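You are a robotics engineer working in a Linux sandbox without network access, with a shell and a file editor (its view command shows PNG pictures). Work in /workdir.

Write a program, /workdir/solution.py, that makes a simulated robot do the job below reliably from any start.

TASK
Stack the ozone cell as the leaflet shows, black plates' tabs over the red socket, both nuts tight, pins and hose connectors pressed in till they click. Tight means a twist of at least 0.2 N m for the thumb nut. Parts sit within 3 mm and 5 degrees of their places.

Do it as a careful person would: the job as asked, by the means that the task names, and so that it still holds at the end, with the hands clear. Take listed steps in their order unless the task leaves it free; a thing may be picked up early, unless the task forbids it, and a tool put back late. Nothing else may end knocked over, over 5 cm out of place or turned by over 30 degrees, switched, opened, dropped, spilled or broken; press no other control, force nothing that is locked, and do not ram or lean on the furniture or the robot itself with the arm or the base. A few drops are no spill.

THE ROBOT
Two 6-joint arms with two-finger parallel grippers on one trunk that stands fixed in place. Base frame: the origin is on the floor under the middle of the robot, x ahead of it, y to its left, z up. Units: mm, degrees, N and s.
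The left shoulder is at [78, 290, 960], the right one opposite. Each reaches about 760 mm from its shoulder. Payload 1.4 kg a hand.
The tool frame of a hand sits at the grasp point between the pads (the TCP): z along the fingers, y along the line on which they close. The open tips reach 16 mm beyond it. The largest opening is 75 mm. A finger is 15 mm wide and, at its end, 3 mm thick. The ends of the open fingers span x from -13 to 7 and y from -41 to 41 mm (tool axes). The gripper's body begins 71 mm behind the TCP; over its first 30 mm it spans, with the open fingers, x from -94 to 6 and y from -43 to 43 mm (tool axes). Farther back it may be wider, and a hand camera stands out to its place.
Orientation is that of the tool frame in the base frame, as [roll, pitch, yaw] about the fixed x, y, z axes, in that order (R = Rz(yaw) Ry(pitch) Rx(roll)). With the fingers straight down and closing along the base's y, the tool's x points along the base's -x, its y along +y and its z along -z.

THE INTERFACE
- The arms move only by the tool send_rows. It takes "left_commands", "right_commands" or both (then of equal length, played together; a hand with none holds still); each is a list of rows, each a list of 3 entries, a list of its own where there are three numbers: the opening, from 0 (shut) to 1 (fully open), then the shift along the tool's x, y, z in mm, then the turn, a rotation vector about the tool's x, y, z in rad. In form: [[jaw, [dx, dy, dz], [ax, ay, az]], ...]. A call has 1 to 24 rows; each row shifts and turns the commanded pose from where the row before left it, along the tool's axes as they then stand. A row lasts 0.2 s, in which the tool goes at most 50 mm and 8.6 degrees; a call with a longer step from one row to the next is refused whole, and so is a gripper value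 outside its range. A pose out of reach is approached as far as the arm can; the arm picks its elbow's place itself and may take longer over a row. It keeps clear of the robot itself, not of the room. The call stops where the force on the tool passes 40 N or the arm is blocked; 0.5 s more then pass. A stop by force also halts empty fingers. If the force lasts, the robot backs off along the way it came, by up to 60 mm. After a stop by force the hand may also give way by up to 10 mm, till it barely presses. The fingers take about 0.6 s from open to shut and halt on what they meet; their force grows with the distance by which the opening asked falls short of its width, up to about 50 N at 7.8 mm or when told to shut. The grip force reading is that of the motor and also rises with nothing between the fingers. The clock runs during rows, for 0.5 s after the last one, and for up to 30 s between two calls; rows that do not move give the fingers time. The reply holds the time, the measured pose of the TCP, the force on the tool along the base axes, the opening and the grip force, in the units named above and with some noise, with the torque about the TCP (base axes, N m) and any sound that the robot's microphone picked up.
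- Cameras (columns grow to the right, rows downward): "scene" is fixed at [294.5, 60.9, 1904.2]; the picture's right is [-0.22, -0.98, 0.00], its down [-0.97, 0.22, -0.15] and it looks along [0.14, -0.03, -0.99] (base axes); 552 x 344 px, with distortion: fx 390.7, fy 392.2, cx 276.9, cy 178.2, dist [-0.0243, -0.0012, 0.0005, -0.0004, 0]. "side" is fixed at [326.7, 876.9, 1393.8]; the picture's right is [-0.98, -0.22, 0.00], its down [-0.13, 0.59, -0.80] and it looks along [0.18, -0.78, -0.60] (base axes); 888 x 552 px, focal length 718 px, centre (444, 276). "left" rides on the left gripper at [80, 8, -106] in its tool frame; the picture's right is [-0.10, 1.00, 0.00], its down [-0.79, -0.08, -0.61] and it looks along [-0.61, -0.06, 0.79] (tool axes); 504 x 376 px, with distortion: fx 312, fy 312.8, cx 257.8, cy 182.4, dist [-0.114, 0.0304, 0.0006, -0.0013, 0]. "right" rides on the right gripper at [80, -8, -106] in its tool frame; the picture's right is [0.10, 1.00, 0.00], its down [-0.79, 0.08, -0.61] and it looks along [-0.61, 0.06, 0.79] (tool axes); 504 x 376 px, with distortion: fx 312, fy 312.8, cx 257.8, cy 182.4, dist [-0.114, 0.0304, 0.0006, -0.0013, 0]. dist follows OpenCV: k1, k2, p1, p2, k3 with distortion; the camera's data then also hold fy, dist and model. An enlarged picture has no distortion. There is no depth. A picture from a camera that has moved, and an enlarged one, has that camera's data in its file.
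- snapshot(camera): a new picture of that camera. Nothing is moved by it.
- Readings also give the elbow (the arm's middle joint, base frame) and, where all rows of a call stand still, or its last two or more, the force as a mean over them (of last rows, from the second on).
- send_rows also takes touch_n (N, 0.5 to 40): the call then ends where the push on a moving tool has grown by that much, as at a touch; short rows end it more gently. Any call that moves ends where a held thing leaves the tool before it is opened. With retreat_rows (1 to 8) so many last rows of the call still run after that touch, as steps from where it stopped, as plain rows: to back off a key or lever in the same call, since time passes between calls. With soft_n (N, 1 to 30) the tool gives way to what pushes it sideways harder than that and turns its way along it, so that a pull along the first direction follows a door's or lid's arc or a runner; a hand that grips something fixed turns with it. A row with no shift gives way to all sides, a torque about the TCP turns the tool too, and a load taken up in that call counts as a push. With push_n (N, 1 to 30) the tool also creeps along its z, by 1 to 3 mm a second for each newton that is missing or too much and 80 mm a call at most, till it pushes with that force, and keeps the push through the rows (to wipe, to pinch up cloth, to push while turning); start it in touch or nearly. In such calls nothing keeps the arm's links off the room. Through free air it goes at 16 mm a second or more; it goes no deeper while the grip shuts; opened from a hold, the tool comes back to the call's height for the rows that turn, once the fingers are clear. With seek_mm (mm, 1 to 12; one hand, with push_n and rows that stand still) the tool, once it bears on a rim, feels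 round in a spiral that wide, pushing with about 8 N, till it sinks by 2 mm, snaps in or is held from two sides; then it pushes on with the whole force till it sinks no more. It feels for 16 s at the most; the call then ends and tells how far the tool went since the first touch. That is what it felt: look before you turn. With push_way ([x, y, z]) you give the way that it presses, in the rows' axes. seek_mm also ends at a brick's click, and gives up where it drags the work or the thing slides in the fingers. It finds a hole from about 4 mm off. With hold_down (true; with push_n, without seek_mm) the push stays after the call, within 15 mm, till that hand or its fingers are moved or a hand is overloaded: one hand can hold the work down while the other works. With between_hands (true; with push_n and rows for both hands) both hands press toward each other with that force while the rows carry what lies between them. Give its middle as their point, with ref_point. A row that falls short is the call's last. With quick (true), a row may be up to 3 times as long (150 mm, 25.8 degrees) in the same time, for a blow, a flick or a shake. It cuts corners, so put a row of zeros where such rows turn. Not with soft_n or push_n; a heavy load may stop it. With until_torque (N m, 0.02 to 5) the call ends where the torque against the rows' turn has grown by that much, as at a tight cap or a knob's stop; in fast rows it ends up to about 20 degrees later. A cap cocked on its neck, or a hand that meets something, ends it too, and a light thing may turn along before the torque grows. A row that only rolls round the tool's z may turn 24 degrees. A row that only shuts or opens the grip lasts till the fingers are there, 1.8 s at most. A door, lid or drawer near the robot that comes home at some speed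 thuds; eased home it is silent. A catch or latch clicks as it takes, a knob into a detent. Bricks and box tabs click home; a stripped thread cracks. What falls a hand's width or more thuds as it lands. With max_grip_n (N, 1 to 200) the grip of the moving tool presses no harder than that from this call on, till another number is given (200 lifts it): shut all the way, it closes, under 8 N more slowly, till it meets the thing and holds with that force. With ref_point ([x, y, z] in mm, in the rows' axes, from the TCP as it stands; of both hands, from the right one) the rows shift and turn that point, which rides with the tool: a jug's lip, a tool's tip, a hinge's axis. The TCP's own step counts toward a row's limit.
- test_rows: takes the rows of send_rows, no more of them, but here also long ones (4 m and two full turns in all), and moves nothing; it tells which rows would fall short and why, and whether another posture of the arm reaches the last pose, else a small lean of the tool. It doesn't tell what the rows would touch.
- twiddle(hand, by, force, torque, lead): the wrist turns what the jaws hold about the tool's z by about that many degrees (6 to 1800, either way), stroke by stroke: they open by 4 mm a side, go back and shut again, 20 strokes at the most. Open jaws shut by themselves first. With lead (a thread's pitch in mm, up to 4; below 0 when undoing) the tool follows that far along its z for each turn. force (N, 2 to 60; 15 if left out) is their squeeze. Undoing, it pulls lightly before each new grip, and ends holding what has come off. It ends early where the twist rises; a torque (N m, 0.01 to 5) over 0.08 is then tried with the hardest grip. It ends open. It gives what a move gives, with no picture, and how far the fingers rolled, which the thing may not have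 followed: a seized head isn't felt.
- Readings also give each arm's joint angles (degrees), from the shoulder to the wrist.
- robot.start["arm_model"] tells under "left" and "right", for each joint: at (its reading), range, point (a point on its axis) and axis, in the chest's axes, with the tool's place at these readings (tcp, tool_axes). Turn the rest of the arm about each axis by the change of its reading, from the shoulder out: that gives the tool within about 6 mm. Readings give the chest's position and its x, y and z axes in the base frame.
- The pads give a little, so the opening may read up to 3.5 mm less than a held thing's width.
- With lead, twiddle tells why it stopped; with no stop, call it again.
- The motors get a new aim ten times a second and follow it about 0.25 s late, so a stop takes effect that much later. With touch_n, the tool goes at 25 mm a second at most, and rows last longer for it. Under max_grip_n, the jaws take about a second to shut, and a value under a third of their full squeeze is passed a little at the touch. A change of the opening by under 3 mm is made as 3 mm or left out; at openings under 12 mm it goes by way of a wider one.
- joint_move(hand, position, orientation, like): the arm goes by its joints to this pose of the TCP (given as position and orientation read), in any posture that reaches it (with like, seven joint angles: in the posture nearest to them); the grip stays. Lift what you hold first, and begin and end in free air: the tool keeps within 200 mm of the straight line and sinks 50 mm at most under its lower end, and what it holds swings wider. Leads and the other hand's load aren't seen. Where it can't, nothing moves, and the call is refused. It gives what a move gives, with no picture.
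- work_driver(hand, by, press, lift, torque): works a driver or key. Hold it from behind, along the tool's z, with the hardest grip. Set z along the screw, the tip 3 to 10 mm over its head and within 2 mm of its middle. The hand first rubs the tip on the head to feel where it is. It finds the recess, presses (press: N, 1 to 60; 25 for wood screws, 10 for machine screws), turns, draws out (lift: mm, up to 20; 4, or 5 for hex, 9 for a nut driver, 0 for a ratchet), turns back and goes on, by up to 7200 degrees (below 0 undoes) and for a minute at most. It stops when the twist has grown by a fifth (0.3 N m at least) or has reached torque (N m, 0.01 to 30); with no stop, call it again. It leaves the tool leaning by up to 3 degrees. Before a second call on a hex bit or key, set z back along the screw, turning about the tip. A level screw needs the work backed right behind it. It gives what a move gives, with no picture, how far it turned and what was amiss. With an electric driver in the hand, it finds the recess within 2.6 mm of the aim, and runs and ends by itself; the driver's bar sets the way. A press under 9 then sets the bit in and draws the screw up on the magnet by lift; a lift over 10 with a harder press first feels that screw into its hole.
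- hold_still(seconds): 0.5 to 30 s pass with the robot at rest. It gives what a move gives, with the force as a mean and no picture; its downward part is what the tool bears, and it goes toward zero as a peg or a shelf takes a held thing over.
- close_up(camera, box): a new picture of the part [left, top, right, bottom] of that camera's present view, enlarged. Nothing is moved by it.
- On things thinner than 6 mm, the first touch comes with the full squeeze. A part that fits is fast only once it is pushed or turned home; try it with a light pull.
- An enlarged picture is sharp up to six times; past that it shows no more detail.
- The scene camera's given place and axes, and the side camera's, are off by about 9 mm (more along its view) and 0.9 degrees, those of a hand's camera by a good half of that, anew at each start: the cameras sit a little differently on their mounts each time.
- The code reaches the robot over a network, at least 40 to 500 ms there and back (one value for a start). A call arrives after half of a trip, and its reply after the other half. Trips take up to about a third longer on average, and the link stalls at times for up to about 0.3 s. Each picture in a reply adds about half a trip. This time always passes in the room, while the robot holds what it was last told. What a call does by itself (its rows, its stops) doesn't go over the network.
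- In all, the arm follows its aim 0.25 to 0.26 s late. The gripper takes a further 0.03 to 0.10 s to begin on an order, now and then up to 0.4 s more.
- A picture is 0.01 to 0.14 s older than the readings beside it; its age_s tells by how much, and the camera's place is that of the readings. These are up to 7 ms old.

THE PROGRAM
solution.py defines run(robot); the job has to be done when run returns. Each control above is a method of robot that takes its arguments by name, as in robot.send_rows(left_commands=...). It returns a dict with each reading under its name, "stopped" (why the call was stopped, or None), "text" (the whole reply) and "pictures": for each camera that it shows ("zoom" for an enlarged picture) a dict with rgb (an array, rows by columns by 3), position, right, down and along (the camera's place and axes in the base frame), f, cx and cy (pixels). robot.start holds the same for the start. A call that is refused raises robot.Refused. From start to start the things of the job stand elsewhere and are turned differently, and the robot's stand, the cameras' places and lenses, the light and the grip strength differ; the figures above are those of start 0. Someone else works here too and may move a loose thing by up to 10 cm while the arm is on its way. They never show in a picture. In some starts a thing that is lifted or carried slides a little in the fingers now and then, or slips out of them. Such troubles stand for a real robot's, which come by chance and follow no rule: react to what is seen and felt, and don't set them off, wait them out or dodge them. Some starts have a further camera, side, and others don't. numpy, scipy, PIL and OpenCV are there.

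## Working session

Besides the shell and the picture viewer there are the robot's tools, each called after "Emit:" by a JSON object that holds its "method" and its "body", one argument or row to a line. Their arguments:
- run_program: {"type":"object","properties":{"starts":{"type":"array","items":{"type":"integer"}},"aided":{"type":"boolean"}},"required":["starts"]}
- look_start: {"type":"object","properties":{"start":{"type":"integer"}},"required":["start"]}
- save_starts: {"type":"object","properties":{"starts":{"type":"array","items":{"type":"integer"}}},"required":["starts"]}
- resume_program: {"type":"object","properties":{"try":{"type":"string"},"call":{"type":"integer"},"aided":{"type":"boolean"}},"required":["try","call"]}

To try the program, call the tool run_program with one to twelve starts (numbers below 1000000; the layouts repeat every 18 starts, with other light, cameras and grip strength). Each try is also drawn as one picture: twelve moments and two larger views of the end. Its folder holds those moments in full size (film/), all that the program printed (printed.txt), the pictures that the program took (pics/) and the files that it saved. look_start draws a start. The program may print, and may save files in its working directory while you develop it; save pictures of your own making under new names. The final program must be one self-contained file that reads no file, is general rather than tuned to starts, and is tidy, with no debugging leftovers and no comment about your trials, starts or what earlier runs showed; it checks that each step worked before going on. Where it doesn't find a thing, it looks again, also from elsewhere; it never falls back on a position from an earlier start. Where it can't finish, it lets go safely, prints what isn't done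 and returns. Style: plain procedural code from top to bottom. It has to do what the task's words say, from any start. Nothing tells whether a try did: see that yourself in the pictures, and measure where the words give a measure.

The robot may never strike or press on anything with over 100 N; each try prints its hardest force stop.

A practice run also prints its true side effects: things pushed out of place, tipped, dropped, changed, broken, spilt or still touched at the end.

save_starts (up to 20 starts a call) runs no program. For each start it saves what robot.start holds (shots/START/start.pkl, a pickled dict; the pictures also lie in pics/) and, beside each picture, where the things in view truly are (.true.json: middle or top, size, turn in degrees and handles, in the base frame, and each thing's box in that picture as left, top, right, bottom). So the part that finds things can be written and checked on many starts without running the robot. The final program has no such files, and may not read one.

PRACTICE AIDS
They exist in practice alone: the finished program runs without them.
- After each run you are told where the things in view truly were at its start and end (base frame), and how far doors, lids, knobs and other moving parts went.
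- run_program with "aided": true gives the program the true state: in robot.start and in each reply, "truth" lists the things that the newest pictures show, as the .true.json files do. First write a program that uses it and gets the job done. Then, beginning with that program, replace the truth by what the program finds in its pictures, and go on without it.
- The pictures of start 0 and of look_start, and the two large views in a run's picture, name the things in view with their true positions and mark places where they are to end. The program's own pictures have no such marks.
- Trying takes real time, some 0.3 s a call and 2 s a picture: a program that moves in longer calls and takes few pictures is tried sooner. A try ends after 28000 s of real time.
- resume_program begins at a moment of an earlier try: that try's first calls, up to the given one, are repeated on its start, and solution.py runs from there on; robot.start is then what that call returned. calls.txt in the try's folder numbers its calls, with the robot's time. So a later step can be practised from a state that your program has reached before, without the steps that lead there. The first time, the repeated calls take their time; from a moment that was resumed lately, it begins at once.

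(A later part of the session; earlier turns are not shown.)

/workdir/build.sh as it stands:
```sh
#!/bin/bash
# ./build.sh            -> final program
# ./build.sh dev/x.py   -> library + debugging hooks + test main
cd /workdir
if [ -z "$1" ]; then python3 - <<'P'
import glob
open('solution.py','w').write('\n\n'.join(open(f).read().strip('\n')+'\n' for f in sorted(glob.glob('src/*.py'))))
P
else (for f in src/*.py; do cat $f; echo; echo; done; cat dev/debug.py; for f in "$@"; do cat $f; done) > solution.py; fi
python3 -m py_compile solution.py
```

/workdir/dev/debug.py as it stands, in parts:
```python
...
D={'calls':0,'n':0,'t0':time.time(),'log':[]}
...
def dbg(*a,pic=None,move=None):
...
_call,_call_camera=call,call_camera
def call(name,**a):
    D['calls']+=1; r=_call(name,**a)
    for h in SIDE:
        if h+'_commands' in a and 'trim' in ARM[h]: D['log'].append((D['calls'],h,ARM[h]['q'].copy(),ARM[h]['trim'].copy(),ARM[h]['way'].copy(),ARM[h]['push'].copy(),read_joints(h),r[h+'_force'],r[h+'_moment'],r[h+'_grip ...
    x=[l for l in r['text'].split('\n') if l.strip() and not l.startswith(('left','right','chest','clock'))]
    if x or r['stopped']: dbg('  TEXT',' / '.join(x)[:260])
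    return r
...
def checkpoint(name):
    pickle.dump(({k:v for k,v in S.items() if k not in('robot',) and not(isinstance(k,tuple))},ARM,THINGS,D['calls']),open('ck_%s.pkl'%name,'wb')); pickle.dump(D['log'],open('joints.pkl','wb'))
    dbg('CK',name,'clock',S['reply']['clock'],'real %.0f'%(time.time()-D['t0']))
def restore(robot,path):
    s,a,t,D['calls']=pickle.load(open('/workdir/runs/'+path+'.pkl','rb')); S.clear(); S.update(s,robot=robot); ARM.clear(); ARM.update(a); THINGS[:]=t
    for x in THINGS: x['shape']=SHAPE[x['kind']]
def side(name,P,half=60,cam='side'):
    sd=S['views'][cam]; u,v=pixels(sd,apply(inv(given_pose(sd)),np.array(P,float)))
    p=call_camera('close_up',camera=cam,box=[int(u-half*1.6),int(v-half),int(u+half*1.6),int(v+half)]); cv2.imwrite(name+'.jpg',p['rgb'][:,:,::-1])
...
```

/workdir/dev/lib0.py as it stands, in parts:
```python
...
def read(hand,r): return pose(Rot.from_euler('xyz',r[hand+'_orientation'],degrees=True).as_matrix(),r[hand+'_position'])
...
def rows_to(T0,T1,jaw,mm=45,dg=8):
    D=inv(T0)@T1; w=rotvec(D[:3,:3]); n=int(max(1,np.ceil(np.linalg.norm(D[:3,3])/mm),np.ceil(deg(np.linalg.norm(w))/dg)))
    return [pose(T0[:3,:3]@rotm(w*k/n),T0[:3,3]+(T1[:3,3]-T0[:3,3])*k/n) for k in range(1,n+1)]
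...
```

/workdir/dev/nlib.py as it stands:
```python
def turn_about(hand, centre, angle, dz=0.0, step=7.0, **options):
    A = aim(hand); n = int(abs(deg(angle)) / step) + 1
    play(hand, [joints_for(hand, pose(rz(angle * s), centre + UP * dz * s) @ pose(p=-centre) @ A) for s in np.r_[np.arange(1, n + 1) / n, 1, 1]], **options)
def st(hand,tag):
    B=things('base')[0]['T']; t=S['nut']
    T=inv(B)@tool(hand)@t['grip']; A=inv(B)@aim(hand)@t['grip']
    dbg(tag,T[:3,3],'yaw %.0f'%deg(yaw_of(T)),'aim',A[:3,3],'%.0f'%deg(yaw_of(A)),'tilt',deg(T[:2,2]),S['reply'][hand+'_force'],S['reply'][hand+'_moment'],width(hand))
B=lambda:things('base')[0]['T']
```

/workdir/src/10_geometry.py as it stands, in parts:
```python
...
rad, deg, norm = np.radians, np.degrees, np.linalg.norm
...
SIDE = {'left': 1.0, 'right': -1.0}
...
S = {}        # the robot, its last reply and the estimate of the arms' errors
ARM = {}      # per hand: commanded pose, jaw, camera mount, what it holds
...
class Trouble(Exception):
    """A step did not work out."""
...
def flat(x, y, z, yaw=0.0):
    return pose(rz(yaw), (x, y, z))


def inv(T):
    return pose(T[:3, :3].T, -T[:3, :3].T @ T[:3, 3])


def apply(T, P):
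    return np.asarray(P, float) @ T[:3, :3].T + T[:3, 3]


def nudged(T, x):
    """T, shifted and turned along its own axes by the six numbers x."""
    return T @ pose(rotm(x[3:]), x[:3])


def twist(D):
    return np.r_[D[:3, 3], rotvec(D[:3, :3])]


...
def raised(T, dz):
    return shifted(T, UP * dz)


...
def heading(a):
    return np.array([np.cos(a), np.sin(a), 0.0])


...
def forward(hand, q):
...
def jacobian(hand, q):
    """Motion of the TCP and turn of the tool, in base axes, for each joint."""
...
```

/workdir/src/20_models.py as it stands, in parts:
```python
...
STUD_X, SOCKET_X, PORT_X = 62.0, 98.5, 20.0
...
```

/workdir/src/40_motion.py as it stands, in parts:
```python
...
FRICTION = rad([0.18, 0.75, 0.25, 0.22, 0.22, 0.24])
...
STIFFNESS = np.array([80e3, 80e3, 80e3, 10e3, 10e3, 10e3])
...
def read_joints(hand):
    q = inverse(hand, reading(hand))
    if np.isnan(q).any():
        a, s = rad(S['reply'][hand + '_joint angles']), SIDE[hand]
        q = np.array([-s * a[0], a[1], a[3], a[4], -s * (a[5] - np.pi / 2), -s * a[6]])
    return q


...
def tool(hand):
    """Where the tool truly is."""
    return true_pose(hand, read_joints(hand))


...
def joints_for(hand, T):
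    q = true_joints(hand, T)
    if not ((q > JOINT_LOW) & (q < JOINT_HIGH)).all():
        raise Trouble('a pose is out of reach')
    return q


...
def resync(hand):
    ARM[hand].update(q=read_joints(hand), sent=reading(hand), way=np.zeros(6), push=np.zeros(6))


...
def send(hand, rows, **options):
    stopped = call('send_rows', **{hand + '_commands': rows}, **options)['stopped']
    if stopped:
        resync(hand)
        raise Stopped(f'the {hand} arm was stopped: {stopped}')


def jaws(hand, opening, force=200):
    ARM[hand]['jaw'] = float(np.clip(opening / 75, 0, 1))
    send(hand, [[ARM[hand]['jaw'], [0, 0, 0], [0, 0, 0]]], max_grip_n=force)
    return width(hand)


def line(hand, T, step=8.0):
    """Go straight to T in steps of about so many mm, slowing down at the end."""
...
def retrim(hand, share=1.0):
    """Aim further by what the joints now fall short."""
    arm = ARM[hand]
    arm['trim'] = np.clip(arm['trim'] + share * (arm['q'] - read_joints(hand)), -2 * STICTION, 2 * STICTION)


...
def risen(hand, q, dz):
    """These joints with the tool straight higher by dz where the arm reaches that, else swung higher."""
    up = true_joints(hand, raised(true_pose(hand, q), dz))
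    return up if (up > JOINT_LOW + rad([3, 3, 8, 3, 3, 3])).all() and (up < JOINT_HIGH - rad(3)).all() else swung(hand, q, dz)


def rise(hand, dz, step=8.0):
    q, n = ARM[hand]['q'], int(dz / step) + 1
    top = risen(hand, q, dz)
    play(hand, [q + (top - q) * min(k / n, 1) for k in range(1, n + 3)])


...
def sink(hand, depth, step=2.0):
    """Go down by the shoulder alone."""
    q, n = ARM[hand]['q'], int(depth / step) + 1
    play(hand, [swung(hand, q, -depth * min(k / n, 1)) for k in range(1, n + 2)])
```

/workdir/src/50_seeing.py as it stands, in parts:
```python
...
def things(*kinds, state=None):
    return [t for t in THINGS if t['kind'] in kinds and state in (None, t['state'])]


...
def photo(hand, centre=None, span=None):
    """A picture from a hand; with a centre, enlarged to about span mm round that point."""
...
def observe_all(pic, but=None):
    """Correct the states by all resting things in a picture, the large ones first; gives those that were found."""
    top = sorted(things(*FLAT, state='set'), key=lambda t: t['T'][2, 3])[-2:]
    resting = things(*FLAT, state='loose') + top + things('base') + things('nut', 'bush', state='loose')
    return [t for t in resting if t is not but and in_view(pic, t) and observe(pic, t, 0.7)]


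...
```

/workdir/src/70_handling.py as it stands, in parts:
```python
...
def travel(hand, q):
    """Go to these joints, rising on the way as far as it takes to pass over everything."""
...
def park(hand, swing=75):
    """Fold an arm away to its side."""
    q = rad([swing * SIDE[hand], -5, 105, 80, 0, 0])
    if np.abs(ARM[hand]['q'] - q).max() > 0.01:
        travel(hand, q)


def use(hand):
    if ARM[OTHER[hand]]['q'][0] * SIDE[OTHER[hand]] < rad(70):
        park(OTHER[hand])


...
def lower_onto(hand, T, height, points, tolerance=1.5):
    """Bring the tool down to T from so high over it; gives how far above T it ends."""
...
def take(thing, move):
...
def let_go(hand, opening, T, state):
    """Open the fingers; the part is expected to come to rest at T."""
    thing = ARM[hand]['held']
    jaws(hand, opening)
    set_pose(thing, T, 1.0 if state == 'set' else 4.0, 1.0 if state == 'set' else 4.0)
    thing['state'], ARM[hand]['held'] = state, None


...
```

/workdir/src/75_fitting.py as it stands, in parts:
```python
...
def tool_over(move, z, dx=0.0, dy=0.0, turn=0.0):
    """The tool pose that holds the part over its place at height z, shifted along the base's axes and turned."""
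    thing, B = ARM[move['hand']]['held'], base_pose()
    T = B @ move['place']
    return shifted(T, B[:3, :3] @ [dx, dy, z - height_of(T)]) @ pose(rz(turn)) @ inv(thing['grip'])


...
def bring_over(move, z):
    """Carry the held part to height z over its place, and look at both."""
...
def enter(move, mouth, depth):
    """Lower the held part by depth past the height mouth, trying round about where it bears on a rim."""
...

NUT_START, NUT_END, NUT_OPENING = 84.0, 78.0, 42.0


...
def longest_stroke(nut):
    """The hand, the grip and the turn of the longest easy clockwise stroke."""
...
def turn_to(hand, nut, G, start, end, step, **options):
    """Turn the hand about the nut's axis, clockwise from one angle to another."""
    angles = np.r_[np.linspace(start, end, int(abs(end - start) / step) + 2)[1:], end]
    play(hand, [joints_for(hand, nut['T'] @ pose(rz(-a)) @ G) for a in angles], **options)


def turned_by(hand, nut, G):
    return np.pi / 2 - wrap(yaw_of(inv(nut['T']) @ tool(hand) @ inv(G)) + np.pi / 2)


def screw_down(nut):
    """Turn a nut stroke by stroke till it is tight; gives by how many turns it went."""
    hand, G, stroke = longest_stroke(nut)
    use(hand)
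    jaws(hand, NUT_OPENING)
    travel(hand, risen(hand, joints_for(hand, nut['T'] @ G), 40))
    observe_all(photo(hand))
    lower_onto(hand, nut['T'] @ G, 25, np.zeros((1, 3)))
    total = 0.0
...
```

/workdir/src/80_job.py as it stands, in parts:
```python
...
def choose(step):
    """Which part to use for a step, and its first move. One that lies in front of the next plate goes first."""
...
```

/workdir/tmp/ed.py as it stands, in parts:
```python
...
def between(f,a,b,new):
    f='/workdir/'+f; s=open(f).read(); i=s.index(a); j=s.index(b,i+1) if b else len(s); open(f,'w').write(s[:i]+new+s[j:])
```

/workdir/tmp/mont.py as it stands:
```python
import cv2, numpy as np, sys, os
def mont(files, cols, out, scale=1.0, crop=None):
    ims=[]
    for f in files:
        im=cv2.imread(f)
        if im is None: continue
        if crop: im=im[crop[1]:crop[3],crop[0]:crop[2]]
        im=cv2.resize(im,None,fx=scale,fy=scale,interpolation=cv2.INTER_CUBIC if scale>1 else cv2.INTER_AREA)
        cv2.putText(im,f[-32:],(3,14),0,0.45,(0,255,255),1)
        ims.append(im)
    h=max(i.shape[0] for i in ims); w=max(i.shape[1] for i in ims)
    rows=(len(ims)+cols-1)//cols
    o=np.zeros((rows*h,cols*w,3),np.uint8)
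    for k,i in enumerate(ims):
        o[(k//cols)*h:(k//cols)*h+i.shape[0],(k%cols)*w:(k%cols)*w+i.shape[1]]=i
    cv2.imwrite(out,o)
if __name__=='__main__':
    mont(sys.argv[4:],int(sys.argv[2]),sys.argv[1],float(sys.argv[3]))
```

```bash
cd /workdir
python3 - <<'E'
import sys; sys.path.insert(0,'tmp'); from ed import *
sub('dev/debug.py',"    D['calls']+=1; r=_call(name,**a)","    D['calls']+=1; D['n']+=1\n    if D['n']>D.get('limit',1300) or time.time()-D['t0']>D.get('real',5000): raise RuntimeError('limit')\n    r=_call(name,**a)")
between('src/75_fitting.py','def screw_down',None,'''def proves_tight(hand, nut, G):
    """Turn on by little steps; True where the twist rises to twice what is asked."""
    start, twists = turned_by(hand, nut, G), [0.0]
    for angle in start + rad(np.arange(2, 10, 1.5)):
        turn_to(hand, nut, G, angle, angle, 1)
        twists.append(S['reply'][hand + '_moment'][2])
        dbg('twist', deg(angle - start), deg(turned_by(hand, nut, G) - start), twists[-1])
        if min(twists[-2:]) > 0.3 and twists[-1] > 2 * TIGHT:
            return True
    return False


def screw_down(nut):
    """Turn a nut stroke by stroke till it is tight; gives by how many turns it went."""
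    hand, G, stroke = longest_stroke(nut)
    use(hand)
    jaws(hand, NUT_OPENING)
    travel(hand, risen(hand, joints_for(hand, nut['T'] @ G), 40))
    observe_all(photo(hand))
    lower_onto(hand, nut['T'] @ G, 25, np.zeros((1, 3)))
    turns = 0.0
    for _ in range(int(8 * 2 * np.pi / stroke)):
        if not 21 < jaws(hand, 0) < 29:
            raise Trouble('the fingers missed the nut')
        # The aim lies a little low, which presses the nut onto its thread.
        nut['T'], tight = raised(nut['T'], -3), False
        try:
            turn_to(hand, nut, G, 0, stroke, rad(6.5 if turns < 5 else 4.5), until_torque=0.3)
        except Stopped:
            tight = proves_tight(hand, nut, G)
        done = turned_by(hand, nut, G)
        dbg('stroke', turns, deg(done), (inv(nut['T']) @ tool(hand) @ inv(G))[:3, 3], S['reply'][hand + '_force'])
        turns += done / (2 * np.pi)
        nut['T'] = raised(nut['T'], 3 - done / (2 * np.pi))
        turn_to(hand, nut, G, done, done, 1)
        jaws(hand, NUT_OPENING)
        if tight:
            rise(hand, 35)
            return turns
        turn_to(hand, nut, G, done, 0, rad(6.5))
        retrim(hand, 0.5)
    raise Trouble('the nut does not get tight')
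''')
sub('src/75_fitting.py',"NUT_START, NUT_END, NUT_OPENING = 84.0, 78.0, 42.0","NUT_START, NUT_END, NUT_OPENING = 84.0, 78.0, 42.0\nTIGHT = 0.2")
E
cat dev/nlib.py - > dev/n5.py <<'E'
@guarded
def run(robot):
    restore(robot,'028_start6/ck_exc'); D.update(calls=657,limit=120); S['reply']=robot.start
    for h in SIDE: resync(h)
    ARM['right']['jaw']=0
    nuts=things('nut'); dbg([(t['state'],inv(B())@t['T'][:,3]) for t in nuts])
    for t in nuts:
        t['T']=B()@flat(STUD_X*np.sign((inv(B())@t['T'])[0,3]),0,78); t['state']='set'
    nut=min(nuts,key=lambda t:(inv(B())@t['T'])[0,3])
    G=inv(nut['T'])@tool('right'); dbg('tight',proves_tight('right',nut,G))
    turn_to('right',nut,G,0,0,1); jaws('right',42); rise('right',35); checkpoint('13')
    thing,move=choose(14); dbg('move',thing['T'][:3,3],move=(thing,move)); S['nut']=thing
    take(thing,move); hand=S['hand']=move['hand']; S['move']=move
    bring_over(move,45+14)
    checkpoint('pin')
    enter(move,45,5); st(hand,'in')
    for z in (30,23): line(hand,tool_over(move,z),3); st(hand,'line')
    for k in range(3): sink(hand,4,1); st(hand,'sink')
    side('s1',apply(B(),[SOCKET_X,0,50]),30)
    checkpoint('socket')
E
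./build.sh dev/n5.py
```

```text
(no output)
```

Emit:
{"method": "resume_program", "body": {
  "try": "028_start6",
  "call": 657
}}

```text
start 6: the program ran to its end; ended at 1943 s after 67 calls; force stops 0; side effects: cell nut on the floor; cell pin red is still touched; cell nut is still touched; picture: runs/029_start6/film.png
truly, at the start (base frame, mm): cell gasket middle [362.0, 343.0, 759.0], turned -84.0 degrees; anode plate middle [525.0, 378.0, 758.0], turned -84.0 degrees; cell gasket middle [444.0, 352.0, 759.0], turned -84.0 degrees; cathode plate middle [608.0, 387.0, 758.0], turned -84.0 degrees; cell gasket middle [412.0, -215.0, 759.0], turned -101.0 degrees; anode plate middle [660.0, -245.0, 758.0], turned -101.0 degrees; cell gasket middle [494.0, -231.0, 759.0], turned -101.0 degrees; cathode plate middle [578.0, -229.0, 758.0], turned -101.0 degrees; cell gasket middle [632.0, -29.0, 759.0], turned -95.0 degrees; end plate middle [623.0, 142.0, 749.0], turned -84.0 degrees; spacer bush middle [365.0, 169.0, 745.0], turned 177.0 degrees; spacer bush middle [442.0, -108.0, 745.0], turned 106.0 degrees; thumb nut middle [379.0, -49.0, 748.0], turned 164.0 degrees; hose connector middle [701.0, -331.0, 748.0], turned -51.0 degrees; red terminal pin middle [533.0, -397.0, 787.0], turned 172.0 degrees; thumb nut middle [372.0, 4.0, 748.0], turned 96.0 degrees
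truly, at the end (base frame, mm): cell gasket middle [501.0, 40.0, 784.0], turned 90.0 degrees; anode plate middle [499.0, 58.0, 774.0], turned -90.0 degrees; cell gasket middle [501.0, 40.0, 770.0], turned 90.0 degrees; cathode plate middle [499.0, 22.0, 795.0], turned 90.0 degrees; cell gasket middle [500.0, 40.0, 791.0], turned -91.0 degrees; anode plate middle [500.0, 57.0, 787.0], turned -90.0 degrees; cell gasket middle [501.0, 40.0, 777.0], turned -90.0 degrees; cathode plate middle [500.0, 23.0, 781.0], turned 90.0 degrees; cell gasket middle [500.0, 39.0, 798.0], turned -90.0 degrees; end plate middle [500.0, 40.0, 809.0], turned -90.0 degrees; spacer bush middle [499.0, 102.0, 817.0], turned -137.0 degrees; spacer bush middle [499.0, -21.0, 818.0], turned 91.0 degrees; thumb nut middle [500.0, 102.0, 830.0], turned -173.0 degrees; hose connector middle [701.0, -331.0, 748.0], turned -51.0 degrees; red terminal pin middle [500.0, 136.0, 806.0], turned -161.0 degrees; hose connector middle [403.0, -474.0, 748.0], turned 88.0 degrees
```

```bash
cd /workdir; cut -c1-260 runs/029_start6/log.txt | sed 's/tilt//; s/yaw//' | tail -50
```

```text
657 ((set [62. -0. 78. 1.]) (set [-62. -0.1 75. 1. ]))
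658 twist 2.00 1.77 0.01
659 twist 3.50 3.23 0.02
660 twist 5.00 4.97 0.03
661 twist 6.50 6.45 0.03
662 twist 8.00 7.98 0.00
663 twist 9.50 9.30 0.04
663 tight False
666 CK 13 clock 1776.7 real 207
666 move [539.5 -398.4 746. ] r[w15 45/0>45/0 d0]
670 look red pin (0.85 137 2.25) [539.9 -397.8 745.9] <p670>
673 down -0.84 [-1.4 0.8 -0.8] (-0.30 0.60 1.10)
680 held red pin 0.67 104 [0.7 0.4 -1.3 -2.4 3.7 -0.1] 13.3
681 held red pin 0.67 193 [-0.8 -0.3 -0.1 0.1 0.2 0.1] 13.3
681 near <p681>
681 base () (0.85 137 2.25) [-0.3 0.3 0.4 1.2 -2.5 -0.5] <p681>
681 CK pin clock 1813.1 real 235
687 land 0 0.32 [99.7 0.6 46.2] (-1.60 -0.90 3.50) 13.3
688 held red pin 0.63 90 [0. -0.1 -0.1 -0.5 0.4 -0.1] 13.3
689 held red pin 0.58 208 [-3.7 -2.4 -0.1 -0.5 0.8 0. ] 13.3
689 near <p689>
689 base (end plate) (0.91 110 2.68) [-0.4 0.2 0.6 1.4 -2.3 -0.8] <p689>
689 at [90.7 3.4 45. ]
694 land 1 0.45 [98.3 0.7 44.6] (-2.70 -2.40 3.40) 13.3
695 held red pin 0.57 94 [0.4 0.1 -1.2 -0.4 0.7 0. ] 13.3
696 held red pin 0.57 171 [0.1 0.2 0.1 0.2 -0.3 -0. ] 13.3
696 near <p696>
696 base (end plate) (0.94 83 0.65) [-0.3 0.2 0.7 1.4 -2.3 -0.8] <p696>
696 at [97. 1.5 44.9]
702 land 2 0.50 [98.9 0.3 45.5] (-0.70 -0.40 3.10) 13.3
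703 held red pin 0.55 102 [0. -0.1 -1.1 0.4 -0.4 0.1] 13.3
704 held red pin 0.51 163 [2.4 1.8 1.2 4.1 -5.8 0.2] 13.3
704 near <p704>
704 base (end plate) (0.94 79 0.38) [-0.3 0.2 0.7 1.4 -2.3 -0.8] <p704>
704 at [101.8 -0.9 45. ]
711 land 3 0.15 [102.3 -2. 45.3] (-2.30 -2.50 1.20) 13.3
712 held red pin 0.60 107 [0.3 -0.1 -0.9 -3.7 4.9 -0.3] 13.3
713 held red pin 0.59 170 [-0.4 -0.2 -0.1 -0.4 0.5 -0. ] 13.3
713 near <p713>
713 base () (0.94 79 0.38) [-0.3 0.3 0.6 1.3 -2.4 -0.7] <p713>
713 at [103.7 -2.3 45. ]
718 land 4 0.45 [96.9 1.2 37.2] (0.80 0.30 0.80) 13.3
718 in [96.9 1.2 37.2]  -60 aim [95.8 3.3 34.8] -60  [0.2 -0.2] (0.80 0.30 0.80) (-0.04 -0.02 0.01) 13.3
719 line [98.6 -1.1 30.1]  -60 aim [98.5 -0. 30. ] -60  [-0.1 0.1] (1.00 -0.20 0.50) (-0.01 0.01 -0.02) 13.3
720 line [98.7 -1.3 24.7]  -60 aim [98.5 -0. 23. ] -60  [-0.1 0.1] (-0.20 -0.50 0.10) (-0.03 0.01 -0.03) 13.3
721 sink [98.8 -1.2 22.6]  -60 aim [97.6 0.9 19.1] -60  [-0.1 0.1] (-0.30 -0.80 3.30) (-0.12 0.11 -0.02) 13.3
722 sink [99.1 -0.8 22.2]  -60 aim [96.8 1.8 15.3] -60  [-0.1 0.1] (-1.90 -2.10 4.20) (-0.09 0.08 0.02) 13.3
723 sink [98.6 -1.1 22. ]  -60 aim [95.9 2.8 11.4] -60  [-0. -0.] (-3.20 -3.40 2.90) (-0.12 0.02 0.02) 13.3
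724 CK socket clock 1942.0 real 351
```

```bash
cd /workdir/runs/029_start6; ls *.jpg | tr '\n' ' '; python3 ../../tmp/mont.py ../../tmp/m.png 3 0.8 p670.jpg p681.jpg p689.jpg p704.jpg s1.jpg
```

```text
p670.jpg p681.jpg p689.jpg p696.jpg p704.jpg p713.jpg s1.jpg 
```

View /workdir/tmp/m.png

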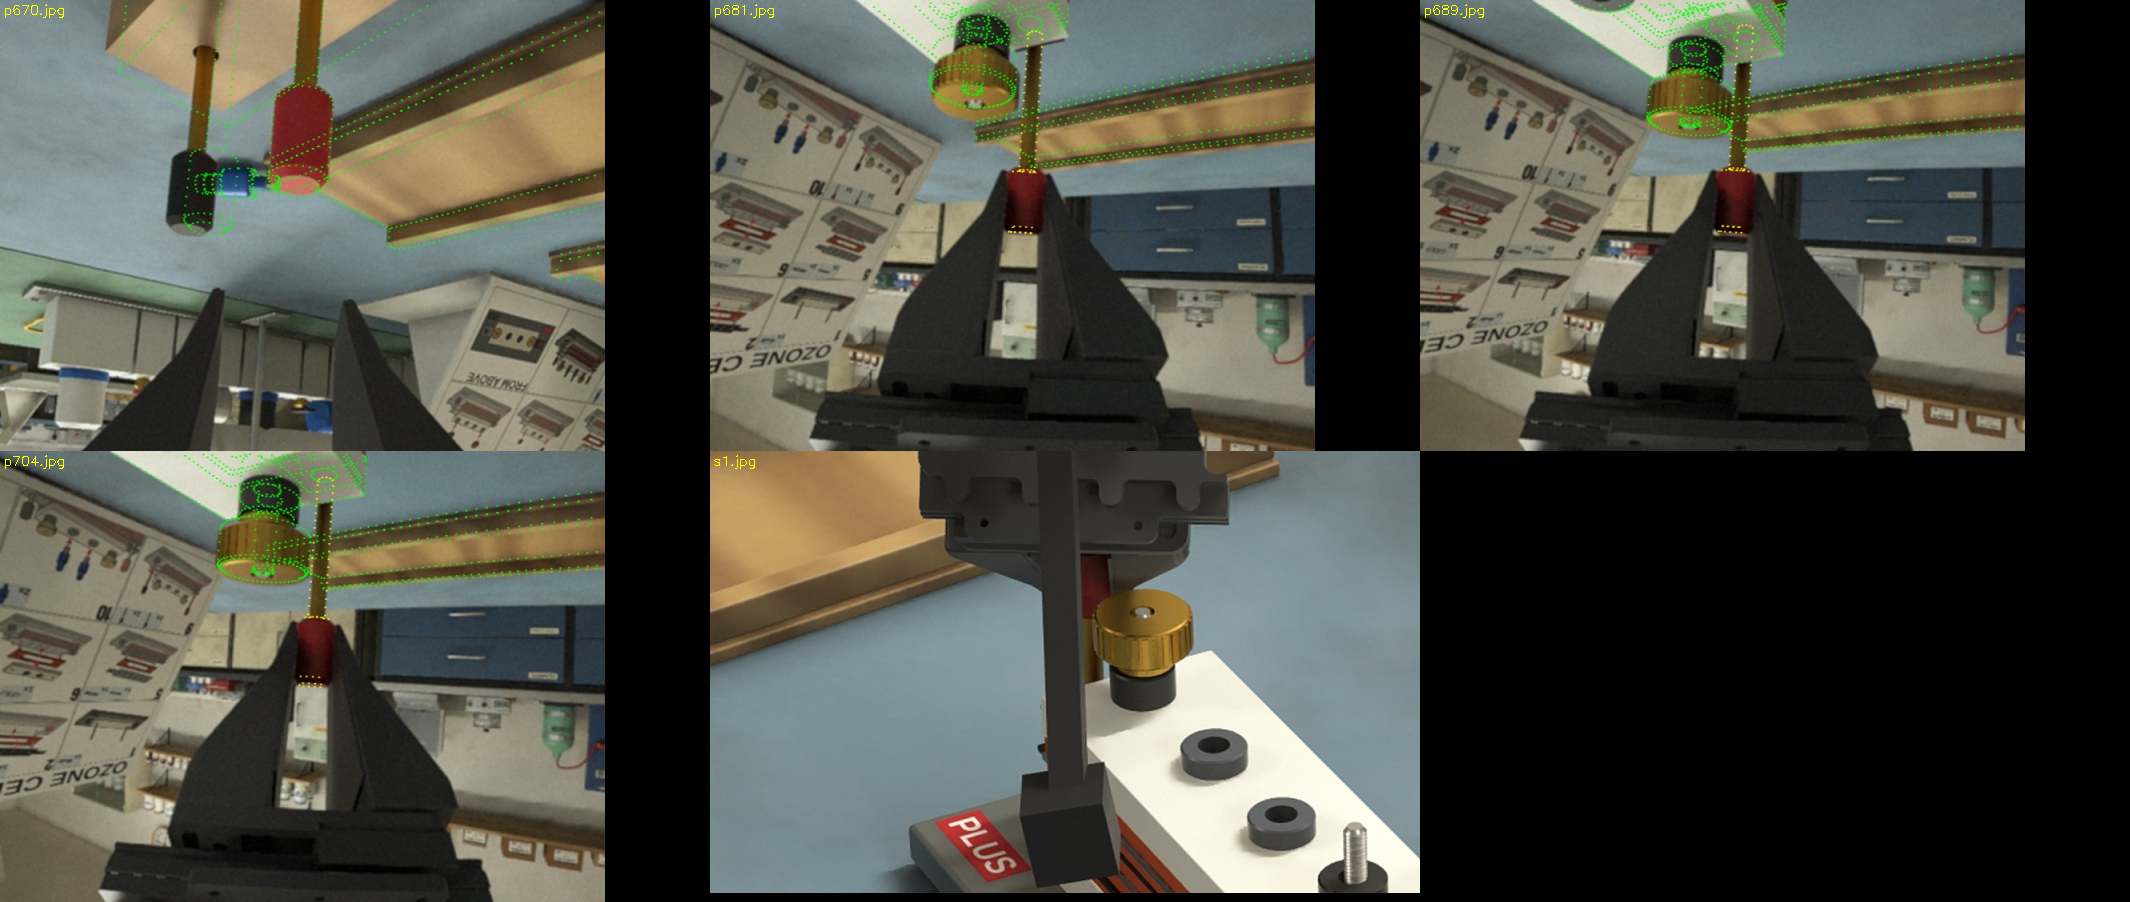

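```bash
cd /workdir
python3 - <<'E'
import sys; sys.path.insert(0,'tmp'); from ed import *
s=open('src/40_motion.py').read()+'''

def bear_down(hand, force):
    """Aim the joints beyond where they stand, so that the tool presses down with about this force."""
    arm = ARM[hand]
    before, after = arm['push'], -force * jacobian(hand, arm['q'])[2] / STIFFNESS
    rows = []
    for share in (0.4, 0.8, 1, 1, 1):
        arm['push'] = before + share * (after - before)
        rows += rows_to(hand, arm['q'])
    send(hand, rows)
'''
open('src/40_motion.py','w').write(s)
between('src/40_motion.py','def play(','def send(','''def rows_to(hand, q):
    """Rows that take the arm on to the joint aim q, making up for sag and friction."""
    arm, rows = ARM[hand], []
    arm['way'] = np.clip(arm['way'] + 4 * (q - arm['q']) / FRICTION, -1, 1)
    arm['q'] = q
    goal = forward(hand, q + arm['trim'] + arm['push'] + FRICTION * arm['way'])
    whole = twist(inv(arm['sent']) @ goal)
    for left in range(int(max(norm(whole[:3]) / 49, deg(norm(whole[3:])) / 8.4)) + 1, 0, -1):
        # The robot takes rows to 0.1 mm and 0.01 degrees; what is cut off goes into the next row.
        move = twist(inv(arm['sent']) @ goal) / left
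        move = np.r_[move[:3].round(1), rad(deg(move[3:]).round(2))]
        rows.append([arm['jaw'], move[:3].tolist(), move[3:].tolist()])
        arm['sent'] = nudged(arm['sent'], move)
    return rows


def play(hand, path, pace=1.0, **options):
    """Send the arm through joint aims, in rows short enough."""
    rows = []
    for q in path:
        last = ARM[hand]['q']
        a, b = forward(hand, last), forward(hand, q)
        n = int(max(norm((b - a)[:3, 3]) / 42, deg(np.abs(q - last).max()) / 7, deg(norm(twist(inv(a) @ b)[3:])) / 7) / pace) + 1
        for k in range(1, n + 1):
            rows += rows_to(hand, last + (q - last) * k / n)
    for i in range(0, len(rows), 24):
        send(hand, rows[i:i + 24], **options)


''')
E
cat dev/nlib.py - > dev/n6.py <<'E'
@guarded
def run(robot):
    restore(robot,'029_start6/ck_socket'); D.update(limit=120); S['reply']=robot.start; hand=S['hand']; move=S['move']
    st(hand,'start'); c=np.zeros(2)
    at=lambda:(inv(B())@tool(hand)@S['nut']['grip'])[:3,3]-[SOCKET_X,0,0]
    for k,d in enumerate([(0,0)]+[heading(a)[:2]*r for r in (1.2,2.2) for a in rad([0,120,240,180,300,60])]):
        line(hand,tool_over(move,28,*(c+d)),3); a=at()
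        line(hand,tool_over(move,14,*(c+d)),2); dbg(k,d,'up',a,'down',at(),S['reply'][hand+'_force'])
        if at()[2]<19.5: break
        c+=0.7*(d-at()[:2])
    else: return
    for z in (8,2,-4): line(hand,tool_over(move,z,*(c+d)),2); st(hand,'line')
    checkpoint('in')
    ARM[hand]['q']=read_joints(hand)
    for f in range(3,40,3):
        bear_down(hand,f); st(hand,'push %d'%f)
        if 'click' in S['reply']['text']: break
    bear_down(hand,0); st(hand,'free')
    side('s1',apply(B(),[SOCKET_X,0,50]),30)
    let_go(hand,30,tool(hand)@S['nut']['grip'],'set'); rise(hand,60); park(hand)
    side('s2',apply(B(),[SOCKET_X,0,50]),30)
    checkpoint('14')
E
./build.sh dev/n6.py
```

```text
(no output)
```

Emit:
{"method": "resume_program", "body": {
  "try": "029_start6",
  "call": 724
}}

```text
start 6: the program ran to its end; ended at 2025 s after 26 calls; force stops 0; side effects: cell nut on the floor; cell pin red is still touched; cell nut is still touched; picture: runs/030_start6/film.png
truly, at the start (base frame, mm): cell gasket middle [362.0, 343.0, 759.0], turned -84.0 degrees; anode plate middle [525.0, 378.0, 758.0], turned -84.0 degrees; cell gasket middle [444.0, 352.0, 759.0], turned -84.0 degrees; cathode plate middle [608.0, 387.0, 758.0], turned -84.0 degrees; cell gasket middle [412.0, -215.0, 759.0], turned -101.0 degrees; anode plate middle [660.0, -245.0, 758.0], turned -101.0 degrees; cell gasket middle [494.0, -231.0, 759.0], turned -101.0 degrees; cathode plate middle [578.0, -229.0, 758.0], turned -101.0 degrees; cell gasket middle [632.0, -29.0, 759.0], turned -95.0 degrees; end plate middle [623.0, 142.0, 749.0], turned -84.0 degrees; spacer bush middle [365.0, 169.0, 745.0], turned 177.0 degrees; spacer bush middle [442.0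, -108.0, 745.0], turned 106.0 degrees; thumb nut middle [379.0, -49.0, 748.0], turned 164.0 degrees; hose connector middle [701.0, -331.0, 748.0], turned -51.0 degrees; red terminal pin middle [533.0, -397.0, 787.0], turned 172.0 degrees; thumb nut middle [372.0, 4.0, 748.0], turned 96.0 degrees
truly, at the end (base frame, mm): cell gasket middle [501.0, 40.0, 784.0], turned 90.0 degrees; anode plate middle [499.0, 58.0, 774.0], turned -90.0 degrees; cell gasket middle [501.0, 40.0, 770.0], turned 90.0 degrees; cathode plate middle [499.0, 22.0, 795.0], turned 90.0 degrees; cell gasket middle [500.0, 40.0, 791.0], turned -91.0 degrees; anode plate middle [500.0, 57.0, 787.0], turned -90.0 degrees; cell gasket middle [501.0, 40.0, 777.0], turned -90.0 degrees; cathode plate middle [500.0, 23.0, 781.0], turned 90.0 degrees; cell gasket middle [500.0, 39.0, 798.0], turned -90.0 degrees; end plate middle [500.0, 40.0, 809.0], turned -90.0 degrees; spacer bush middle [499.0, 102.0, 817.0], turned -137.0 degrees; spacer bush middle [500.0, -21.0, 818.0], turned 91.0 degrees; thumb nut middle [500.0, 102.0, 830.0], turned -173.0 degrees; hose connector middle [701.0, -331.0, 748.0], turned -51.0 degrees; red terminal pin middle [498.0, 136.0, 807.0], turned -162.0 degrees; hose connector middle [403.0, -474.0, 748.0], turned 88.0 degrees
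```

```bash
cd /workdir; cut -c1-260 runs/030_start6/log.txt | sed 's/tilt//; s/yaw//' | tail -50
```

```text
724 start [98.7 -0.9 21.9]  -60 aim [95.9 2.8 11.4] -60  [0. -0.] (-3.00 -3.20 3.10) (-0.10 -0.01 -0.01) 13.3
726 0 (0 0) up [-0.3 0.3 25.1] down [0.7 -0.6 22.1] (-1.20 -1.70 3.70)
728 1 [1.2 0. ] up [0.1 0.1 25. ] down [1.6 -0.5 22.5] (-1.80 -2.10 5.50)
730 2 [-0.6 1. ] up [-0.5 -0.6 26.7] down [0.5 -1.3 22.6] (-1.00 -1.10 3.70)
732 3 [-0.6 -1. ] up [-1.7 -1.9 26.3] down [-0.3 -2.3 22.4] (-0.90 -0.60 3.80)
734 4 [-1.2 0. ] up [-0.8 0.1 28.7] down [1. -0.6 23. ] (-0.20 -0.30 1.40)
736 5 [0.6 -1. ] up [-1.7 -0.3 26.8] down [0.8 -1.9 22.5] (-0.90 -0.30 2.80)
738 6 [0.6 1. ] up [-0.9 0.4 28.3] down [1.2 -0.4 23.3] (0.20 0.00 1.50)
740 7 [2.2 0. ] up [-0.7 0.2 27.2] down [1.3 -0.1 23. ] (0.20 -1.00 2.50)
742 8 [-1.1 1.9] up [-2. -0.6 29.5] down [-0.7 -0.4 24.6] (0.30 -0.30 2.70)
744 9 [-1.1 -1.9] up [-2.6 -1.5 28.1] down [-1. -1.2 23.8] (-0.20 -0.50 2.00)
746 10 [-2.2 0. ] up [-2.3 -0.5 30. ] down [-1.8 -1. 24.4] (-1.00 0.80 2.20)
748 11 [1.1 -1.9] up [-0.9 0.4 28.9] down [0.6 0.1 23.8] (-0.10 -1.60 1.90)
750 12 [1.1 1.9] up [-0.8 0.2 27.5] down [1.1 0.3 23.6] (0.00 -1.30 1.40)
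```

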